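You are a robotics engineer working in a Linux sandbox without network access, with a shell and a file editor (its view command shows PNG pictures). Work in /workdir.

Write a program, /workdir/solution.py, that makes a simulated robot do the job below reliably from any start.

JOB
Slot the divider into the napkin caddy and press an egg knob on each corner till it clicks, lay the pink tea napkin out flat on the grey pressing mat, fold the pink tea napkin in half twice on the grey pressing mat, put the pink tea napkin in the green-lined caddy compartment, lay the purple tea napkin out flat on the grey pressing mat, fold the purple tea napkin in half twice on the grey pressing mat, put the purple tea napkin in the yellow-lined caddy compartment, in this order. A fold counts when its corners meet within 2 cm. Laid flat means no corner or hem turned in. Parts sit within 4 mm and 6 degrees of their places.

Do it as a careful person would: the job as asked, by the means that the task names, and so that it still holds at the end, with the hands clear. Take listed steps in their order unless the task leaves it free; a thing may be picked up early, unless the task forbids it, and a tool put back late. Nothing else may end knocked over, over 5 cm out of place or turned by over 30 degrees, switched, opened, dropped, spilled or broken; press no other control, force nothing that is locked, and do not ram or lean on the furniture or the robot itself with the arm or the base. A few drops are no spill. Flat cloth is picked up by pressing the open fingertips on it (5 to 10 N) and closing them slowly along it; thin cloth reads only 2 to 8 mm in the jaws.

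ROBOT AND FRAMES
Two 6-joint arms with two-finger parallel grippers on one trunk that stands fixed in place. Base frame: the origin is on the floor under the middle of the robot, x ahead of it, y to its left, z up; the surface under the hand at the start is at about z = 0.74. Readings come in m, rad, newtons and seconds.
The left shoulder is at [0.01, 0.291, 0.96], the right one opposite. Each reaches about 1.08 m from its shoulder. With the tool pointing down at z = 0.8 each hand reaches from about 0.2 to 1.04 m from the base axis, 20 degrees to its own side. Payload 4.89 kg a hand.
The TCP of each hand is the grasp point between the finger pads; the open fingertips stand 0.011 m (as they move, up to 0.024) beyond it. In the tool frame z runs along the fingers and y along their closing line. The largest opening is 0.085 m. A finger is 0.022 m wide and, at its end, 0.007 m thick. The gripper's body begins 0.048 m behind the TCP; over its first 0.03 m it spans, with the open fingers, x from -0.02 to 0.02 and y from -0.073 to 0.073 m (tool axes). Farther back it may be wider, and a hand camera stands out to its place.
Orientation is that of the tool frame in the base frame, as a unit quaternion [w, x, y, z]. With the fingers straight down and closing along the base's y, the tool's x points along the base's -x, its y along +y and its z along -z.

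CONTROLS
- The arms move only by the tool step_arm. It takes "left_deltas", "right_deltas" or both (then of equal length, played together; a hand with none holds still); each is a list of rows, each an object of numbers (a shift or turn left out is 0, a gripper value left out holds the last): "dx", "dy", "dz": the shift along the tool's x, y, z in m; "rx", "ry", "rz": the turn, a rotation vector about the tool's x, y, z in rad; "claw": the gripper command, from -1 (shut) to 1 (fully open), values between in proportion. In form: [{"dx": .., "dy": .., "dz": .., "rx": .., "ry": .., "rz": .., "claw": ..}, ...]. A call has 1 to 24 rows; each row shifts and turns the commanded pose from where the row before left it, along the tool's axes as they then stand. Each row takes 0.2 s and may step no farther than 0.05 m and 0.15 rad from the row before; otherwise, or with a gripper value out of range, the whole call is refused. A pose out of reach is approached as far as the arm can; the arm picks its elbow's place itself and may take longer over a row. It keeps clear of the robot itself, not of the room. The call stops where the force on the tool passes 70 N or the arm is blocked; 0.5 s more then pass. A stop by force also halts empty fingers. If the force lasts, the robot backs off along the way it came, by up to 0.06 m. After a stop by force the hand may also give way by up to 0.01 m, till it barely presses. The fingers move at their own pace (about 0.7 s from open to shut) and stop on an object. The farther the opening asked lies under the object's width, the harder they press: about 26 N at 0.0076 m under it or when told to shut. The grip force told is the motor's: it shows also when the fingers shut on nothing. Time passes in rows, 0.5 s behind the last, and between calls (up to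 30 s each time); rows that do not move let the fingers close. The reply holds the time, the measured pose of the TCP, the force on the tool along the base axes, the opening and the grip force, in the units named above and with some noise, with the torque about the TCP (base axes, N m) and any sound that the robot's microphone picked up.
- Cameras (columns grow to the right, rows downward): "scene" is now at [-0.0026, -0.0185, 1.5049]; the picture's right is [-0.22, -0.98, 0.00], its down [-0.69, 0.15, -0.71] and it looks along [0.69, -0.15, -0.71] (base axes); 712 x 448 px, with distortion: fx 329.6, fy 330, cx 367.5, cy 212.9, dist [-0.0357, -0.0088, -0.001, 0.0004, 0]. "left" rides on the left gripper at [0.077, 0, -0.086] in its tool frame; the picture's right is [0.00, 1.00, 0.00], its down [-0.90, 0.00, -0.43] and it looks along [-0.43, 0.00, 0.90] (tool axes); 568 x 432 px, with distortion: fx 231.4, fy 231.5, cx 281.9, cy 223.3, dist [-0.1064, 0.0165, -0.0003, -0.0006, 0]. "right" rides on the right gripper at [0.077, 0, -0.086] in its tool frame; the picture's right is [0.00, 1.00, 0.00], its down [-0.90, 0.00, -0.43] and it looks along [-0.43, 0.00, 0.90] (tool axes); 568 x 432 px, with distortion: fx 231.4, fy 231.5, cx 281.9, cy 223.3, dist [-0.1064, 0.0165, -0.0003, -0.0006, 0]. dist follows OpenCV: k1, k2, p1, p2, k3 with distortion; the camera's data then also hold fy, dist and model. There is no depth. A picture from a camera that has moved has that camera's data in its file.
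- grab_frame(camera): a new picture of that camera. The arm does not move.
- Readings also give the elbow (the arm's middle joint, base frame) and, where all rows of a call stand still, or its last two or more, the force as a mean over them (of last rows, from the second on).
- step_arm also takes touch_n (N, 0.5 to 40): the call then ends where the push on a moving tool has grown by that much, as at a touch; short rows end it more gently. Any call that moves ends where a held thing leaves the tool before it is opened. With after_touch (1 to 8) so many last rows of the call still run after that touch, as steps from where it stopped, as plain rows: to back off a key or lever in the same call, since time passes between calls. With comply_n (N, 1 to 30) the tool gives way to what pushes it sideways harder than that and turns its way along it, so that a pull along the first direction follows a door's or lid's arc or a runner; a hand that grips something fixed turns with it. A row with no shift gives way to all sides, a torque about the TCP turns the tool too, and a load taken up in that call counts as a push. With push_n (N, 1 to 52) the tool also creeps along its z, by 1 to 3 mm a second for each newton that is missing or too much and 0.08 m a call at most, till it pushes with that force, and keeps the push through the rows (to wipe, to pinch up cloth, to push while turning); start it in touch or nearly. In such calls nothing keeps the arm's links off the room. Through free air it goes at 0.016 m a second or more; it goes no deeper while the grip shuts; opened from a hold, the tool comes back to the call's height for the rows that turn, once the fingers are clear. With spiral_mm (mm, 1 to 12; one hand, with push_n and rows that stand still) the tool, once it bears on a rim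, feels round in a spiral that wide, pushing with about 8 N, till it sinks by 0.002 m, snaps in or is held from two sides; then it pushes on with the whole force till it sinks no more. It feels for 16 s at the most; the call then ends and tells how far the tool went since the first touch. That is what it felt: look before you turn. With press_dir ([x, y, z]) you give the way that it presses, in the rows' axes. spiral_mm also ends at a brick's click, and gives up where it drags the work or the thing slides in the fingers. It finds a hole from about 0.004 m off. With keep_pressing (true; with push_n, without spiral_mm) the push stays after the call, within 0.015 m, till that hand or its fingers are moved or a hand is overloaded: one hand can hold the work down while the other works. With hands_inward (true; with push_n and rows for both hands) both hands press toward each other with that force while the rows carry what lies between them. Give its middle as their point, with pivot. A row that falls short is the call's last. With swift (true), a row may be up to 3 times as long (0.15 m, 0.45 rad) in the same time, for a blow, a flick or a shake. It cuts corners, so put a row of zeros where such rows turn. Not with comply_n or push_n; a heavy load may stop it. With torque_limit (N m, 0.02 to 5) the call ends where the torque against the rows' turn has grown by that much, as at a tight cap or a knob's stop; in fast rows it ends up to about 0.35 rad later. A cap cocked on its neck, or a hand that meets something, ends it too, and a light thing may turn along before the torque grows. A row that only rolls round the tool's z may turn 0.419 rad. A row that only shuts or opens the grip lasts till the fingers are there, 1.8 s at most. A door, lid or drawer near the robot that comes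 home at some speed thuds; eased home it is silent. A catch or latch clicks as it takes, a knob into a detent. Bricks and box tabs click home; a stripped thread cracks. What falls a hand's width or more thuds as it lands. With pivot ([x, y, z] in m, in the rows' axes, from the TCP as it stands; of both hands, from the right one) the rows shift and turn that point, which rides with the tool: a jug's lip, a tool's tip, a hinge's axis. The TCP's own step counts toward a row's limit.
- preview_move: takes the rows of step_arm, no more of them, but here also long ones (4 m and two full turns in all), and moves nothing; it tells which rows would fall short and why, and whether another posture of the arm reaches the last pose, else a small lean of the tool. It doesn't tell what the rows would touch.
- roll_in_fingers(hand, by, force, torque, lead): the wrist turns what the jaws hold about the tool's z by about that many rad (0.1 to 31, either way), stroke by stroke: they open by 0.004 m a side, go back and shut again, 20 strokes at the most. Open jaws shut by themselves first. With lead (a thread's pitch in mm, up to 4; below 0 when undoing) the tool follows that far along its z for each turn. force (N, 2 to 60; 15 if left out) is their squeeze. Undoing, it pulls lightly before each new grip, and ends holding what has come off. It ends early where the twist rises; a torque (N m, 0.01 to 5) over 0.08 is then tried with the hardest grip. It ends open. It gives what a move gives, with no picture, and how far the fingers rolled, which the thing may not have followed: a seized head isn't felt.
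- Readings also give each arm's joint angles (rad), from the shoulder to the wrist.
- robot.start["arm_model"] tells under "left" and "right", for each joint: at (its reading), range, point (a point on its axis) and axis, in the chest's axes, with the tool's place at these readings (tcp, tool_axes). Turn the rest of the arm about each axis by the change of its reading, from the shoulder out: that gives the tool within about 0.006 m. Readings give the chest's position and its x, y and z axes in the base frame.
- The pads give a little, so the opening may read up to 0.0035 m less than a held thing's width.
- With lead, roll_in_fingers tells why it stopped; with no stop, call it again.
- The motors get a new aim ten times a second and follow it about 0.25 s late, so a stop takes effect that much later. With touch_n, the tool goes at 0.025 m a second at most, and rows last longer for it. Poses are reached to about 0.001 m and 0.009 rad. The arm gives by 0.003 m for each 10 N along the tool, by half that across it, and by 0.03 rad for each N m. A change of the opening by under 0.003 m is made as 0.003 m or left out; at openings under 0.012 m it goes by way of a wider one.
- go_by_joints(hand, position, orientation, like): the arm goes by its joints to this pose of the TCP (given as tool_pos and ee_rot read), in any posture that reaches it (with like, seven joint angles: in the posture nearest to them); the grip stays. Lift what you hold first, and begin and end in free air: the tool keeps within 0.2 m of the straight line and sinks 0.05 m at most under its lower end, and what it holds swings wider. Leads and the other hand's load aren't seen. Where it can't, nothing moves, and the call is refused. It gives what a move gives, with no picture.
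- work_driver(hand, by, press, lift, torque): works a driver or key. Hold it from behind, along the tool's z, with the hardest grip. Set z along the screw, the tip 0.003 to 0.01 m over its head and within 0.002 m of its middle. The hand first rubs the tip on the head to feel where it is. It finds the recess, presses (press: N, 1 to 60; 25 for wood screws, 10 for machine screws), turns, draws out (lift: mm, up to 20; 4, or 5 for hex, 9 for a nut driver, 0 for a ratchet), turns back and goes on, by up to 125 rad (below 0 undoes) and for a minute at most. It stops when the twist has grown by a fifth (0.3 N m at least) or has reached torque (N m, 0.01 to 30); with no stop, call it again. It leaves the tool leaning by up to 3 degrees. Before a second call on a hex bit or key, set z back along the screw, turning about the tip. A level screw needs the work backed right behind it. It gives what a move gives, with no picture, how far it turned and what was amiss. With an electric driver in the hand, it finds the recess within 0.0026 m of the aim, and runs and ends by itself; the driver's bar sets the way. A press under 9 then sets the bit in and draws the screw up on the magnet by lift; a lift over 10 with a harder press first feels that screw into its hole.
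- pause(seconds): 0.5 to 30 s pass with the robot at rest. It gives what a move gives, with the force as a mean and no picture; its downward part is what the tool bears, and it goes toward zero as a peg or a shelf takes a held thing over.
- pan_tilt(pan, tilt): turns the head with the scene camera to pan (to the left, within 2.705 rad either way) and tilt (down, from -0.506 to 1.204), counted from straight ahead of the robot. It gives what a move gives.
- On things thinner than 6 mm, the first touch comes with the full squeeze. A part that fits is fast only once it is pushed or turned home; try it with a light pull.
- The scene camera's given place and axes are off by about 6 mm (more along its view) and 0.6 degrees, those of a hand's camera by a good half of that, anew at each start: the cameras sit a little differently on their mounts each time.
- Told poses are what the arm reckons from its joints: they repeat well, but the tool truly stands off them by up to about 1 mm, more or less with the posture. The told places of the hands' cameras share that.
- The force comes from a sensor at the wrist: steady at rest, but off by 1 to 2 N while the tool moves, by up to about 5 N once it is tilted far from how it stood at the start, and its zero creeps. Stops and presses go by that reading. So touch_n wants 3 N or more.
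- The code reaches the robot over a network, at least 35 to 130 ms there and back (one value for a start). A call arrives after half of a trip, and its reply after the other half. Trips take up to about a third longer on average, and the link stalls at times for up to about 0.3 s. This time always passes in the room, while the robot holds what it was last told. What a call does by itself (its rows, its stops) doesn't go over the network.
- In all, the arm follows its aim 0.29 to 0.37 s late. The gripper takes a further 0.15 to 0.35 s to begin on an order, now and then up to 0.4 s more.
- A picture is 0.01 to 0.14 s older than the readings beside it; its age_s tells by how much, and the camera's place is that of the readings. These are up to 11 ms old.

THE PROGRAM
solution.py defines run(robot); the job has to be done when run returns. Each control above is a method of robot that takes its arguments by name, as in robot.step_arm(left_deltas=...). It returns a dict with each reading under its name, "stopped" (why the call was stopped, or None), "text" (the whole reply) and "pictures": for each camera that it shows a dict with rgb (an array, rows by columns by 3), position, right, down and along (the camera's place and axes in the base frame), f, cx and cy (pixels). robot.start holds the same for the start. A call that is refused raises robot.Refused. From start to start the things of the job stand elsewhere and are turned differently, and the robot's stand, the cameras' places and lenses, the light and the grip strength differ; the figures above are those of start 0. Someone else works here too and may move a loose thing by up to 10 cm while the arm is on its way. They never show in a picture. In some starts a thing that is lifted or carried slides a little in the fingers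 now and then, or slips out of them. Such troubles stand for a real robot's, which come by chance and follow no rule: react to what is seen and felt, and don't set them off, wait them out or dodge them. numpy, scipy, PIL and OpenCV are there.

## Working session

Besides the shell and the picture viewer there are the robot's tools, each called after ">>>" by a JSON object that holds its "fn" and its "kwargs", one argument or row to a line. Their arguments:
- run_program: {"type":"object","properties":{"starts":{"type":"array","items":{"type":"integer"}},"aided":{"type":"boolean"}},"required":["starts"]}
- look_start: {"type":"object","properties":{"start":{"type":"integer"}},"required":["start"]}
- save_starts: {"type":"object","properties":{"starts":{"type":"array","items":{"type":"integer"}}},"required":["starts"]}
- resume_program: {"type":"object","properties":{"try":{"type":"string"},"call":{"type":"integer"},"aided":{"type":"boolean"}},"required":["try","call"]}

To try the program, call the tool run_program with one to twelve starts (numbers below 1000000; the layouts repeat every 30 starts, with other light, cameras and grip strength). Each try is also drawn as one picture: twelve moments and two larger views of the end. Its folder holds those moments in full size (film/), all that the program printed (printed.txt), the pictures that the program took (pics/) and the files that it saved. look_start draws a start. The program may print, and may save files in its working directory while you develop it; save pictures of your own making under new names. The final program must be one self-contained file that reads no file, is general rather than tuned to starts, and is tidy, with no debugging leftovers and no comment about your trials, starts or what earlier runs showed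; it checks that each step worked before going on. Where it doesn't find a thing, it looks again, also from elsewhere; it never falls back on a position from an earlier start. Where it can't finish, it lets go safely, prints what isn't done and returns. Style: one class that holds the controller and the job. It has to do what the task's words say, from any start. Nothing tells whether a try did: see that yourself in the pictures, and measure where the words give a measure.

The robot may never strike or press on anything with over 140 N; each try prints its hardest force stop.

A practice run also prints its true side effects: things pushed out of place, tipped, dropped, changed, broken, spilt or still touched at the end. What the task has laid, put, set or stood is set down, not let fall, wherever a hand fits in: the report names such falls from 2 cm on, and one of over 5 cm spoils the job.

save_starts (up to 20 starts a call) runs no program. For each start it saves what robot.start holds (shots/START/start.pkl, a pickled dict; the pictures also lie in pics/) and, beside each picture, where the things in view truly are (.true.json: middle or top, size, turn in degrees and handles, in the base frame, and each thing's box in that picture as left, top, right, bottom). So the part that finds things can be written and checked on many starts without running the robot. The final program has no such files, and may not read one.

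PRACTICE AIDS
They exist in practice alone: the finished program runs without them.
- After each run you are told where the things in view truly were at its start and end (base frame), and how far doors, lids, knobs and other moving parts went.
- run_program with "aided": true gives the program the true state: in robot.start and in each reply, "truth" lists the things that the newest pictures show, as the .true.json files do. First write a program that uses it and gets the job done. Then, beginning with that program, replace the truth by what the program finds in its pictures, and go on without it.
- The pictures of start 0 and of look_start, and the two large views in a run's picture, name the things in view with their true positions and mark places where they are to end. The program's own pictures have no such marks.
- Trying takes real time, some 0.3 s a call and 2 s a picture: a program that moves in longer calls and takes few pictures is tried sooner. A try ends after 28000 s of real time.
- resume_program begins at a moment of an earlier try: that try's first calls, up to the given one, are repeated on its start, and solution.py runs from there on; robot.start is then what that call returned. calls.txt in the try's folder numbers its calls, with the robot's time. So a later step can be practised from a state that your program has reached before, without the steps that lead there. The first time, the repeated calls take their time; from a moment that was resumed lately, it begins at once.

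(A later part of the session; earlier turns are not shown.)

```bash
cd /workdir; cat src/50_cloth.py src/60_flatten.py src/70_fold.py
```

```text
    # ------------------------------------------------------- seeing napkins

    @staticmethod
    def dyed(view, colour, glare=True):
        """Where a map shows a napkin's colour, which pales where the picture is overexposed."""
        (tint, warmth), light = np.moveaxis(view["chroma"], -1, 0), view["rgb"].max(axis=-1)
        cloth = (tint > np.where(glare & (light > 240), -0.08, 0.19)) & (light > 45) & view["seen"]
        return cloth & ((tint - warmth > 0.33) == (colour == "purple"))

    def napkin_patch(self, view, colour):
        """The part of a map that a napkin covers, or None."""
        sure = self.dyed(view, colour, glare=False) & self.inside(view, self.table, -0.025)
        patches = self.blobs(view, self.dyed(view, colour) & self.inside(view, self.table, -0.005), 0.002, 0.003)
        return max(patches, key=lambda patch: sure[patch].sum(), default=None)

    def napkin_outline(self, picture, colour):
        """A napkin's outline in a picture, anticlockwise, and whether all of it is in view; or None."""
        view = self.table_view(picture, cell=0.004)
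        sure = self.dyed(view, colour, glare=False) & self.inside(view, self.table, -0.01)
        patches = self.blobs(view, sure, 0.003, 0.012)
        if not patches:
            return None
        view = self.overhead(picture, view["xy"][patches[0]].mean(axis=0), 0.33, MAT_Z, 0.001)
        patch = self.napkin_patch(view, colour)
        if patch is None:
            return None
        patch = patch.astype(np.uint8)
        contour = cv2.findContours(patch, cv2.RETR_EXTERNAL, cv2.CHAIN_APPROX_NONE)[0][0][::-1, 0]
        whole = view["seen"][cv2.dilate(patch, np.ones((7, 7), np.uint8)) > 0].all()
        return view["xy"][contour[:, 1], contour[:, 0]], whole

    def see_napkin(self, colour, near):
        """A napkin's whole outline from above."""
        def guesses():
            yield near
            for picture in self.views_of_table():
                found = self.napkin_outline(picture, colour)
                yield found and self.box(found[0])[0]

        for guess in guesses():
            for height in () if guess is None else (0.42, 0.5, 0.58):
                hand = "left" if guess[1] > -0.05 else "right"
                self.park([other for other in HANDS if other != hand])
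                found = self.napkin_outline(self.look(hand, guess, height, self.outward(hand, guess)), colour)
                if found is None:
                    break
                if found[1]:
                    return found[0]
                guess = self.box(found[0])[0]
        raise self.Stuck(f"the {colour} napkin was not found")

    def vertices(self, outline):
        """Indices of the outline's points at which its convex hull bends."""
        kept = list(np.sort(cv2.convexHull(outline.astype(np.float32), returnPoints=False)[:, 0]))
        while len(kept) > 3:
            points = outline[kept]
            before, chords = np.roll(points, 1, axis=0), np.roll(points, -1, axis=0) - np.roll(points, 1, axis=0)
            bulges = [abs((point - start) @ self.across(self.unit(chord)))
                      for point, start, chord in zip(points, before, chords)]
            if min(bulges) > 0.007:
                break
            del kept[int(np.argmin(bulges))]
        return kept

    def inner_angle(self, outline, index):
        """The outline's angle at a point, between its courses a little way off on either side."""
        near, far = (np.take(outline, index + np.array([steps, -steps]), axis=0, mode="wrap") for steps in (10, 45))
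        ahead, back = far - near
        return (self.bearing(back) - self.bearing(ahead)) % (2 * np.pi)

    def brim(self, outline, point, normal):
        """The point, moved along a normal to the outline's outermost place across a finger's width."""
        offsets = outline - point
        near = offsets[(np.abs(offsets @ self.across(normal)) < 0.011) & (np.abs(offsets @ normal) < 0.025)]
        return point + normal * (np.percentile(near @ normal, 80) if len(near) else 0.0)

    # ----------------------------------------------------- handling napkins

    def tipped(self, place, z, yaw, lean=0.0, roll=0.0):
        """The pose with the shut fingertips at a place."""
        pose = self.posed(place, z, yaw, lean, roll)
        pose[:3] -= self.rotation(yaw, lean, roll).apply([0, 0, TIP])
        return pose

    def reaching(self, hand, place, z, yaw, lean=0.0, roll=0.0):
        """The same, tipped outward as far as reach needs."""
        way = self.heading(self.outward(hand, place) - yaw)
        for tilt in np.arange(0.0, 0.9, 0.04):
            pose = self.tipped(place, z, yaw, *([lean, roll] + tilt * way))
            if self.reachable(hand, pose):
                return pose
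        return self.within_reach(hand, self.tipped(place, z, yaw, lean, roll))

    def fingertips(self, pose):
        return pose[:3] + self.rotation(*pose[3:]).apply([0, 0, TIP])

    def floor(self, place):
        return MAT_Z if self.on_mat(place) else TABLE_Z

    def near_edge(self):
        return self.table[:, 0].min()

    def holding(self, hands):
        return all(self.opening(hand) > 0.0005 for hand in hands)

    def bite_poses(self, grips, bite, width, rise=0.0):
        """The poses in which the jaws, open by width, straddle a hem: the inner finger stays on one spot
        of the cloth, and the hand rolls so that the outer finger bears on the table."""
        poses = {}
        for hand, (point, normal, yaw, lean) in grips.items():
            roll = -bite.roll * np.sign(self.across(self.heading(yaw)) @ normal)
            place = point - (bite.width - bite.gap - width / 2) * normal
            z = self.floor(point) + FINGER_HALF * abs(np.sin(lean)) + rise
            poses[hand] = self.tipped(place, z, yaw, lean, roll)
        return poses

    def can_bite(self, grips, bite):
        stages = [self.bite_poses(grips, bite, width, rise) for width, rise in ((bite.width, 0.04), (0.0, -0.01))]
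        return all(self.apart(poses) and all(map(self.reachable, poses, poses.values())) for poses in stages)

    def reach_poses(self, poses, jaws=None, **options):
        return self.move({hand: [pose] for hand, pose in poses.items()}, jaws, **options)

    def plough(self, grips, bite):
        """Press the open fingertips down across a hem and shut them along it; True if every hand got cloth."""
        if not self.travel(self.bite_poses(grips, bite, bite.width, bite.hover), bite.width, 0.84):
            return False
        self.reach_poses(self.bite_poses(grips, bite, bite.width, 0.001), step=0.015)
        for width, rest in ((bite.width, 2), (0.55 * bite.width, 1), (0.0, 3), (0.0, 2)):
            poses = self.bite_poses(grips, bite, width)
            for hand in grips:
                poses[hand][2] = self.pose[hand][2]
            self.reach_poses(poses, width, rest=rest, push_n=bite.force)
            if not width and all(self.reading[hand + "_gripper_force"] > 15 for hand in grips):
                break
        self.reach_poses(self.bite_poses(grips, bite, 0.0, 0.012), step=0.01)
        log('BITE', tuple(bite), {hand: (self.opening(hand), self.reading[hand + "_gripper_force"]) for hand in grips})
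        return self.holding(grips)

    def hold(self, grips, bite):
        """The middle between the shut fingertips, and each hand's offset from it and attitude."""
        poses = self.bite_poses(grips, bite, 0.0)
        middle = np.mean([self.fingertips(pose)[:2] for pose in poses.values()], axis=0)
        return middle, {hand: (self.fingertips(pose)[:2] - middle, pose[3:]) for hand, pose in poses.items()}

    def held_poses(self, hold, x, y, rise, turn, *tilt):
        """The hands' poses with the hold's middle at a place over the mat, turned, and tipped toward x and y."""
        poses = {}
        for hand, (offset, (yaw, *slant)) in hold.items():
            slant = slant + self.placed(np.array([0, 0, -yaw - turn]), tilt or (0.0, 0.0))
            poses[hand] = self.reaching(hand, self.placed(np.array([x, y, turn]), offset), MAT_Z + rise, yaw + turn, *slant)
        return poses

    def can_carry(self, hold, track):
        stages = np.array([[poses[hand] for hand in hold] for poses in (self.held_poses(hold, *point) for point in track)])
        stages = np.concatenate(np.linspace(stages[:-1], stages[1:], 4))
        return all(self.apart(dict(zip(hold, poses))) for poses in stages)

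    def carry(self, hold, track, step=0.045, rest=0):
        """Take a hold through waypoints; True if every hand still has cloth."""
        stages = [self.held_poses(hold, *point) for point in track]
        for _ in range(2):
            if self.move({hand: [poses[hand] for poses in stages] for hand in hold}, step=step, rest=rest):
                break
            gaps = [sum(np.linalg.norm(poses[hand][:3] - self.pose[hand][:3]) for hand in hold) for poses in stages]
            stages = stages[int(np.argmin(gaps)):] if self.holding(hold) else stages[:0]
            if not stages:
                break
        return self.holding(hold)

    def hang_track(self, middle, length, y, turn):
        """Waypoints that lift the cloth till it hangs free and let it down in front of the table."""
        front = self.near_edge() - (0.05 if length < NAPKIN else 0.07)
        halfway = 0.6 * middle + 0.4 * np.array([front, y])
        return [(*middle, 0.04, 0.0), (*halfway, length + 0.03, turn / 2), (front, y, length + 0.02, turn),
                (front, y, DRAG_RISE, turn)]

    def release(self, hands, width=0.015):
        """Open a little and draw the fingers off the cloth along their length."""
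        self.set_jaws(hands, width)
        back = {hand: self.pose[hand] - np.append(self.aim[hand][1].apply([0, 0, 0.04]), [0, 0, 0]) for hand in hands}
        self.reach_poses({hand: self.within_reach(hand, pose) for hand, pose in back.items()}, step=0.02)

    # ----------------------------------------------------------- flattening

    @staticmethod
    def spread(outline):
        """The outline's area as a share of the whole napkin's."""
        return cv2.contourArea(outline.astype(np.float32)) / NAPKIN ** 2

    def quadrangle(self, outline):
        """The four points, anticlockwise, at which the outline's sides would meet."""
        centre, half, bearing = self.box(outline)
        boxed = self.placed(np.array([*centre, bearing]), half * SQUARE[::-1])
        corners = []
        for index, corner in enumerate(boxed):
            lines = []
            for neighbour, other in (boxed[[index - 1, index - 3]], boxed[[index - 3, index - 1]]):
                along, inward = ((outline - corner) @ self.unit(point - corner) for point in (neighbour, other))
                side = outline[(along > 0.035) & (along < 0.11) & (inward < 0.05)]
                if len(side) < 20:
                    return boxed
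                line = cv2.fitLine(side.astype(np.float32), cv2.DIST_L1, 0, 1e-4, 1e-3)[:, 0]
                lines.append(np.append(self.across(line[:2]), self.across(line[:2]) @ line[2:]))
            corners.append(np.linalg.lstsq(np.array(lines)[:, :2], np.array(lines)[:, 2], rcond=None)[0])
        return np.array(corners)

    def lies_flat(self, outline):
        """Whether the napkin lies on the mat at its full size, with all four corners out."""
        corners = self.quadrangle(outline)
        missing = np.linalg.norm(outline[:, None] - corners, axis=2).min(axis=0)
        sides = np.linalg.norm(corners - np.roll(corners, 1, axis=0), axis=1)
        log('FLAT', round(self.spread(outline), 3), 'missing', missing, 'sides', sides)
        return (self.spread(outline) > 0.95 and missing.max() < 0.009 and sides.min() > NAPKIN - 0.017
                and all(map(self.on_mat, corners)))

    def hem_runs(self, outline):
        """Fairly straight stretches of the outline as (worth, start, end, whole). A whole hem is long and has
        square corners; else those at a square corner or at the tail, which hung lowest, are the best."""
        kept, runs = self.vertices(outline), []
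        for skip in (1, 2, 3):
            for ends in zip(kept, np.roll(kept, -skip)):
                start, end = outline[list(ends)]
                length, normal = np.linalg.norm(end - start), -self.across(self.unit(end - start))
                if not 0.085 < length < 0.32:
                    continue
                offsets = (np.roll(outline, -ends[0], axis=0)[:(ends[1] - ends[0]) % len(outline)] - start) @ normal
                hollow, bulge = -np.percentile(offsets, 20), offsets.max()
                squares = sum(abs(self.inner_angle(outline, index) - np.pi / 2) < 0.4 for index in ends)
                at_tail = min(start[0], end[0]) < outline[:, 0].min() + 0.025
                crooked = 2 * max(hollow, 0) + bulge
                likely = squares == 2 or (squares and self.spread(outline) > 0.4)
                if likely and length > 0.24 and hollow < 0.014 and bulge < 0.01 + 0.011 * squares:
                    runs.append((0.3 + length + 0.05 * squares - crooked - 0.04 * (normal[0] > 0.7), start, end, True))
                elif bulge < 0.012 and (normal[0] < -0.4 or at_tail):
                    worth = min(length, 0.17) + 0.05 * at_tail - 0.08 * normal[0] + 0.03 * squares - crooked
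                    runs.append((worth, start, end, False))
        return runs

    def pair_grips(self, outline, left, right, normal, bite, track):
        """Grips for both hands near two points of a hem, with the cameras outboard where the wrists allow it,
        and leaning as room and reach need, there and on the track from their middle; None if there are none."""
        along = self.wrap(self.bearing(right - left) + np.pi / 2)
        holds = {}
        for hand, point in zip(HANDS, (left, right)):
            yaw = along - SIDE[hand] * np.pi / 2
            inboard = abs(yaw - self.outward(hand, point)) > 2.85
            holds[hand] = (self.brim(outline, point, normal), yaw + inboard * SIDE[hand] * np.pi, 1 - 2 * inboard)
        for leans in LEANS:
            grips = {hand: (point, normal, yaw, sign * lean)
                     for (hand, (point, yaw, sign)), lean in zip(holds.items(), leans)}
            middle, hold = self.hold(grips, bite)
            if self.can_bite(grips, bite) and self.can_carry(hold, track(middle)):
                return grips
        return None

    def lay_track(self, middle, turn, whole, hands=HANDS):
        """Waypoints that draw the hanging cloth over the table's edge, which irons out what trails, onto the mat."""
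        length, y = (NAPKIN - 0.02 if whole else 0.39), self.mat[1]
        if len(hands) == 1:
            y += np.clip(SIDE[hands[0]] * 0.1 - y, -0.06, 0.06)
        x = self.mat[0] + (0.115 if whole else 0.14 if len(hands) > 1 else 0.19)
        return self.hang_track(middle, length, y, turn) + [
            (x - 0.12, y, DRAG_RISE, turn), (x - 0.02, y, 0.03, turn), (x, y, 0.01, turn)]

    def hem_plans(self, outline, bite):
        """Two-handed grips on the outline, the most promising first, as (grips, bite, turn, whole)."""
        plans = []
        for worth, start, end, whole in self.hem_runs(outline):
            along = self.unit(end - start)
            normal, inset = -self.across(along), np.clip((np.linalg.norm(end - start) - 0.09) / 3, 0.013, 0.04)
            first, second = start + inset * along, end - inset * along
            for left, right, facing, cost in ((second, first, 0.0, 0.0), (first, second, np.pi, 0.04 * whole)):
                turn = self.wrap(facing - self.bearing(normal))
                if abs(turn) < 1.85:
                    plans.append((worth - cost - 0.01 * max(turn, 0), left, right, normal, turn, whole))
        for _, left, right, normal, turn, whole in sorted(plans, key=lambda plan: -plan[0]):
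            grips = self.pair_grips(outline, left, right, normal, bite, partial(self.lay_track, turn=turn, whole=whole))
            if grips and all(self.on_table(grip[0]) for grip in grips.values()):
                yield grips, bite, turn, whole

    def on_table(self, point):
        return point[0] > self.near_edge() + 0.02

    def tip_plans(self, outline, laid):
        """One-handed grips beside the outline's tips: the tail first if it was laid, else the farthest out."""
        def worth(index):
            stands_out = np.linalg.norm(outline[index] - outline.mean(axis=0))
            return -outline[index, 0] if laid else stands_out - 0.03 * self.inner_angle(outline, index)

        for index in sorted(self.vertices(outline), key=worth, reverse=True):
            for way in (1, -1):
                behind, point, ahead = np.take(outline, index + 35 * way + np.array([-15, 0, 15]), axis=0, mode="wrap")
                normal = -self.across(self.unit(ahead - behind))
                hand = "left" if point[1] > -0.05 else "right"
                plane = self.outward(hand, point)
                yaw = plane + self.wrap(self.bearing(normal) + np.pi / 2 - plane, np.pi)
                for lean in (0.0, 0.15, 0.3) if self.on_table(point) else ():
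                    grips = {hand: (self.brim(outline, point, normal), normal, yaw, lean)}
                    if self.can_bite(grips, HEAP_BITE):
                        yield grips, HEAP_BITE, 0.0, False
                        break

    def lay(self, grips, bite, turn, whole):
        """Take the napkin and lay it on the mat afresh; False if the cloth was missed."""
        caught = self.plough(grips, bite)
        if caught:
            middle, hold = self.hold(grips, bite)
            track = self.lay_track(middle, turn, whole, list(grips))
            self.carry(hold, track[:4], rest=1)
            self.carry(hold, track[4:], 0.04, 1)
        self.release(list(grips))
        return caught

    def flatten(self, colour):
        """Lay the napkin out again and again, each time by the best hem that shows; returns its flat outline."""
        near, laid, missed, spreads = None, False, [], []
        for _ in range(MOST_LAYS):
            outline = self.see_napkin(colour, near)
            near = outline.mean(axis=0)
            if self.lies_flat(outline):
                return outline
            self.park()
            stalled = len(spreads) > 2 and max(*spreads[-2:], self.spread(outline)) < min(spreads[-3] + 0.05, 0.8)
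            by_hems = self.hem_plans(outline, pick_bite(self, outline, missed)) if laid and not stalled else ()
            for plan in chain(by_hems, self.tip_plans(outline, laid)):
                place = np.mean([grip[0] for grip in plan[0].values()], axis=0)
                if sum(np.linalg.norm(place - other) < 0.025 for other in missed) < 2:
                    break
            else:
                break
            draw(self, colour, outline, plan[0], *plan[2:])
            if self.lay(*plan):
                near, laid, missed = self.mat[:2], True, []
                spreads = [] if stalled else spreads + [self.spread(outline)]
            else:
                missed.append(place)
        raise self.Stuck(f"the {colour} napkin does not lie flat")

    # -------------------------------------------------------------- folding

    def side(self, outline, toward):
        """The outward normal of the outline's side that faces a bearing, and that side's two
        corners, the left one first as seen from outside."""
        corners = self.quadrangle(outline)
        sides = np.stack([corners, np.roll(corners, -1, axis=0)], axis=1)
        normals = [-self.across(self.unit(end - start)) for start, end in sides]
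        index = int(np.argmax(normals @ self.heading(toward)))
        return normals[index], sides[index]

    def trailing_corners(self, colour, near):
        """The left and right corner of the edge that lies nearest to the robot, from the hands' cameras."""
        corners = []
        for hand in HANDS:
            view = self.overhead(self.shoot(hand), near, 0.22, MAT_Z, 0.001)
            patch = self.napkin_patch(view, colour)
            if patch is None:
                return None
            points = view["xy"][patch]
            points = points[points[:, 0] < points[:, 0].min() + 0.06]
            corners.append(points[np.argmax(points @ [-1, SIDE[hand]])])
        return np.array(corners)

    def fold(self, colour, outline, second):
        """Take one side with both hands, lay the other half down ahead of it and bring the held side
        back onto the trailing one, corners on corners. False if the cloth was missed or lost."""
        bite = DOUBLE_BITE if second else FOLD_BITE
        normal, corners = self.side(outline, np.pi / 2 if second else np.pi)
        along = self.unit(corners[1] - corners[0])
        insets = FOLD_INSETS[second]
        turn = self.wrap(np.pi / 2 - self.bearing(-along))
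        inset = bite.width - bite.gap
        length = NAPKIN - inset
        radius = NAPKIN / 2 - inset - 0.003
        x, y = self.mat[:2] + ([-0.12, 0] if second else [-0.16, 0])

        def track(middle):
            return self.hang_track(middle, length, y, turn) + [
                (x + length - 0.035, y, DRAG_RISE, turn), (x + NAPKIN / 2 + 0.005, y, radius, turn)]

        self.park()
        grips = self.pair_grips(outline, corners[0] + insets[0] * along, corners[1] - insets[1] * along, normal, bite, track)
        draw(self, colour, outline, grips, 'fold', second)
        if grips is None:
            return False
        middle, hold = self.hold(grips, bite)
        held = self.placed(np.array([0, 0, turn]), corners - middle)
        lower = None
        if self.plough(grips, bite) and self.carry(hold, track(middle)[:4], rest=1) and self.carry(hold, track(middle)[4:], 0.03, 2):
            lower = self.trailing_corners(colour, (x, y))
            log('lower', lower.tolist(), 'expected', x, y, 'held', held.tolist()); truth(self, 'mid')
        if lower is not None:
            swing = self.wrap(self.bearing(lower[0] - lower[1]) - np.pi / 2)
            weights = np.array([0.0, 1.0] if second else [0.5, 0.5])
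            goal = weights @ (lower - self.placed(np.array([0, 0, swing]), held))
            back = self.heading(swing)
            arc = [(*(goal + radius * (1 - np.sin(angle)) * back), max(radius * np.cos(angle), 0.012), turn + swing,
                    *(FOLD_TILT[second] * angle / (np.pi / 2) * back)) for angle in np.linspace(0, np.pi / 2, 5)]
            self.carry(hold, arc, 0.025, 2)
            self.shoot('right'); truth(self, 'down')
        self.release(HANDS)
        return lower is not None

    # -------------------------------------------------------------- stowing

    def stow(self, colour, outline, sign):
        """Take the folded napkin by its spine and draw it over the caddy's wall into a compartment."""
        bite = STOW_BITE
        normal, corners = self.side(outline, 0.0)
        centre = self.placed(self.caddy, [sign * COMPARTMENT, 0.0])
        inward = self.wrap(self.caddy[2], np.pi) - np.pi / 2
        turn = self.wrap(inward - self.bearing(normal))
        grips = {"right": (self.brim(outline, corners.mean(axis=0), normal), normal, self.bearing(normal) + np.pi / 2, 0.0)}
        draw(self, colour, outline, grips, 'stow')
        self.park(["left"])
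        if not self.plough(grips, bite):
            self.release(["right"])
            return False
        middle, hold = self.hold(grips, bite)
        way = self.heading(inward)
        end = 0.082 - (bite.width - bite.gap)
        track = [(*middle, 0.05, 0.0), (*(middle - 0.03 * normal), 0.17, 0.0), (*(centre - 0.135 * way), 0.17, turn),
                 (*(centre - 0.125 * way), 0.13, turn), (*(centre - 0.06 * way), 0.085, turn), (*(centre + 0.03 * way), 0.05, turn),
                 (*(centre + (end + 0.008) * way), 0.03, turn), (*(centre + end * way), 0.018, turn, *(-STOW_TILT * way))]
        self.carry(hold, track[:3], 0.03, 1); self.shoot('scene'); truth(self, 'hang')
        self.carry(hold, track[3:], 0.025, 1)
        self.release(["right"])
        return True
```

```bash
cd /workdir; cat dbg.py dev.py e23.py build.sh sum.sh grips.py; ls runs | tail -15
```

```text
import pickle
_n=[0]
def draw(j,colour,outline,grips=None,*info):
    r=j.robot; pic=r.last; c=j.last_c=j.box(outline)[0]; v=j.overhead(pic,c,0.24,MAT_Z,0.0012)
    im=np.ascontiguousarray(np.clip(v['rgb'],0,255).astype(np.uint8)); px=lambda p:tuple(np.round((np.array(p[:2])-v['xy'][0,0])/v['cell']).astype(int).tolist())
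    P=outline[j.vertices(outline)]
    for p in P: cv2.circle(im,px(p),2,(255,255,0),-1)
    L=r.things('tea napkin'); n=min(L,key=lambda t:np.linalg.norm(np.array(t['centre'][:2])-c)) if L else None
    if n:
        for p in n['own_corners']: cv2.circle(im,px(p),5,(0,255,0),1)
    for h,g in (grips or {}).items(): cv2.line(im,px(g[0]),px(g[0]-0.02*g[1]),(0,0,255) if h=='left' else (0,0,0),2)
    im=np.ascontiguousarray(im.transpose(1,0,2)[::-1,::-1]); _n[0]+=1
    cv2.putText(im,'%.2f/%s'%(j.spread(outline),n and n['lies_open']),(290,14),0,0.5,(255,255,255),1)
    cv2.imwrite('d%02d.png'%_n[0],im[...,::-1]); pickle.dump(dict(colour=colour,outline=outline,nap=n,mat=j.mat,pic={k:v for k,v in pic.items() if k!='tool'},mount=j.mount,grey=j.grey,table=j.table),open('d%02d.pkl'%_n[0],'wb'))
    log('DRAW',_n[0],colour,'spread %.2f'%j.spread(outline),n and (n['lies_open'],n['top_z'],n['own_corners']),{h:np.round([*g[0],*g[2:]],2).tolist() for h,g in (grips or {}).items()},info)
_shoot=Job.shoot
def _s(j,c):
    p=_shoot(j,c); j.robot.last=p; return p
Job.shoot=_s
def truth(j,tag=''):
    L=j.robot.things('tea napkin')
    if not L: return
    ref=j.fingertips(j.pose['right'])[:2] if tag=='hang' else j.last_c if tag=='final' else j.mat[:2]
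    n=min(L,key=lambda t:np.linalg.norm(np.array(t['centre'][:2])-ref)); C=np.array(n['own_corners'])
    D=lambda a,b:round(1000*np.linalg.norm(C[a]-C[b]))
    log('TRUE',tag,n['own_corners'],n['lies_open'],n['top_z'],'sides',D(0,1),D(1,2),D(2,3),D(3,0),'diag',D(0,2),D(1,3)); return C
import zlib
RNG=[None]
def seed(robot): RNG[0]=np.random.default_rng(zlib.crc32(repr(robot.start['left_tool_pos']).encode()+repr(robot.start['right_tool_pos']).encode())+SALT)
SALT=0
def choose(*a): return a[RNG[0].integers(len(a))]
def pick_bite(j,outline,missed):
    if j.spread(outline)>0.8 and not missed: return choose(Bite(.026,.006,.03,10.,.03),Bite(.026,.006,.05,6.,.03))
    return choose(Bite(.026,.006,.03,10.,.04),Bite(.036,.006,.03,10.,.04),Bite(.036,.006,.05,10.,.04))
def close(j,place,tag):
    h='left' if place[1]>j.mat[1]+.05 else 'right'; j.park([o for o in HANDS if o!=h])
    p=j.look(h,place,0.19,j.outward(h,place)); _n[0]+=1
    L=j.robot.things('tea napkin'); n=min(L,key=lambda t:np.linalg.norm(np.array(t['centre'][:2])-place[:2])) if L else None
    pickle.dump(dict(tag=tag,place=place,nap=n,mat=j.mat,pic={k:v for k,v in p.items() if k!='tool'},mount=j.mount,grey=j.grey,table=j.table),open('c%02d.pkl'%_n[0],'wb'))
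def folds(j,colour,o,sign):
    for second in (False,True):
        if not j.fold(colour,o,second):
            o=j.see_napkin(colour,j.mat[:2]); log('FOLDMISS',second)
            if not j.fold(colour,o,second): log('FOLDMISS',second)
        o=j.see_napkin(colour,j.mat[:2]); truth(j,'fold%d'%(1+second)); log('box',2*j.box(o)[1]); j.robot.last_o=j.robot.last; tr=j.robot.truth
        for c in j.side(o,np.pi)[1][second:]: close(j,c,'fold%d'%(1+second))
        j.robot.last=j.robot.last_o; j.robot.truth=tr
    keep=j.robot.last_o; j.locate_caddy(); j.robot.last=keep; j.robot.truth=tr; j.stow(colour,o,sign); o=j.see_napkin(colour,j.placed(j.caddy,[sign*COMPARTMENT,0])); draw(j,colour,o); truth(j,'final')
def whole(j,colour,sign):
    o=j.flatten(colour); truth(j,'flat'); folds(j,colour,o,sign)

import time
np.set_printoptions(precision=4, suppress=True, linewidth=170)
_log=open('log.txt','w')
def log(*a): print(*a,file=_log,flush=True)
class Spy:
    def __init__(s, robot):
        s.r=robot; s.start=robot.start; s.Refused=robot.Refused; s.truth=robot.start.get('truth'); s.t0=time.time(); s.quiet=False
        if 'left_tool_pos' not in s.start: s.start=robot.pause(seconds=0.5)
    def __getattr__(s, n):
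        f=getattr(s.r,n)
        def g(**k):
            L=f(**k)
            if n=='grab_frame': s.truth=L.get('truth')
            if n=='step_arm' and not s.quiet:
                used=[h for h in HANDS if h+'_deltas' in k]
                extra=[l.replace('the force on the tool changed by as much as was asked','TOUCH').split('; the commanded')[0][:120] for l in L['text'].split('\n') if not l.startswith(('left_','right_','chest','head','clock','left joints allow','right joints allow'))]
                log('  . t=%.1f/%.0f n%d'%(L['clock'],time.time()-s.t0,len(k[used[0]+'_deltas'])),*['%s %.4f %.4f %.4f f%+.1f%+.1f%+.1f o%.1f g%.0f'%(h[0],*L[h+'_tool_pos'],*L[h+'_ft_force'],1000*L[h+'_opening'],L[h+'_gripper_force']) for h in used],{a:b for a,b in k.items() if 'deltas' not in a} or '',extra or '')
            return L
        return g
    def things(s,n): return [t for t in (s.truth or []) if t['name']==n]
    def nap(s,ref=None):
        L=s.things('tea napkin')
        if ref is not None and L: L=[min(L,key=lambda t:np.linalg.norm(np.array(t['centre'][:2])-ref[:2]))]
        for n in L: log('   TRUE nap',n['centre'],n['own_corners'],n['lies_open'],n['top_z'])
        return L[0] if L else None
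def run(robot):
    global FOLD_INSETS,FOLD_TILT,STOW_BITE,STOW_TILT,FOLD_BITE
    r=Spy(robot); j=Job(r); seed(robot)
    try:
        j.survey(); j.slot_divider(); j.fit_eggs(); log('ASSEMBLED',j.reading['clock'],time.time()-r.t0)
        log('CAL',repr(dict(mat=j.mat.tolist(),table=j.table.tolist(),caddy=j.caddy.tolist(),mount={k:v.tolist() for k,v in j.mount.items()},grey={k:v.tolist() for k,v in j.grey.items()})))
        k=choose(0,1); m=choose(0,1)
        for colour,sign in (('pink',1),('purple',-1)):
            k=1-k; m=1-m
            FOLD_INSETS=(((.018,.018),(.04,.04))[k],(.016,.025))
            STOW_BITE=(Bite(.036,.005,.09,10.,.03),Bite(.026,.005,.11,10.,.03))[m]
            log('VARIANT',colour,FOLD_INSETS,tuple(STOW_BITE))
            whole(j,colour,sign)
    except j.Stuck as e: log('STUCK',e)
    j.park(); log('END',j.reading['clock'],time.time()-r.t0)
#!/bin/bash
# build.sh            -> final program ; build.sh exp.py -> dev program
cd /workdir
if [ -z "$1" ]; then cat src/*.py > solution.py; else cat $(ls src/*.py | grep -v 99_run) dev.py dbg.py cal.py "$@" > solution.py; fi
python3 -m py_compile solution.py
#!/bin/bash
# sum.sh NNN : key lines of each try of a run
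for d in runs/$1_*; do echo == $d; grep -E "ASSEMBLED|STUCK|END|DRAW|TRUE f|^box|UNDONE" $d/log.txt | sed -E 's/ \[\[.*\]\]\)? / /; s/np\.[a-zA-Z0-9_]+//g; s/([0-9]\.[0-9]{3})[0-9]+/\1/g; s/pink |spread |left|right//g' | tr -d "'{}:," | cut -c1-130; done
import sys,re,glob
for d in sorted(glob.glob(f'runs/{sys.argv[1]}_*')):
    L=open(d+'/log.txt').read().split('\n'); print(d)
    for i,l in enumerate(L):
        if l.startswith('DRAW'):
            blk=[]
            for m in L[i+1:]:
                if m.startswith('DRAW'): break
                blk.append(m)
            pn=[k for k,m in enumerate(blk) if "push_n" in m]
            msg=set(x for m in blk for x in re.findall(r"(?:row \d+: |blocked \(|stopped in row \d+ \(\w+ hand\): )([^;')]{5,45})",m))
            o=lambda m:'/'.join(re.findall(r' o([\d.]+)',m))
            print(' ',l.split()[1],'open',[o(blk[k]) for k in range(pn[-1],min(pn[-1]+5,len(blk))) if o(blk[k])] if pn else None,'z',re.findall(r' (0\.7\d+) f',blk[pn[0]]) if pn else '',msg or '')
044_start2
044_start20
044_start7
045_start0
045_start1
045_start13
045_start17
045_start2
045_start20
045_start24
045_start27
045_start28
045_start5
045_start7
045_start8
```

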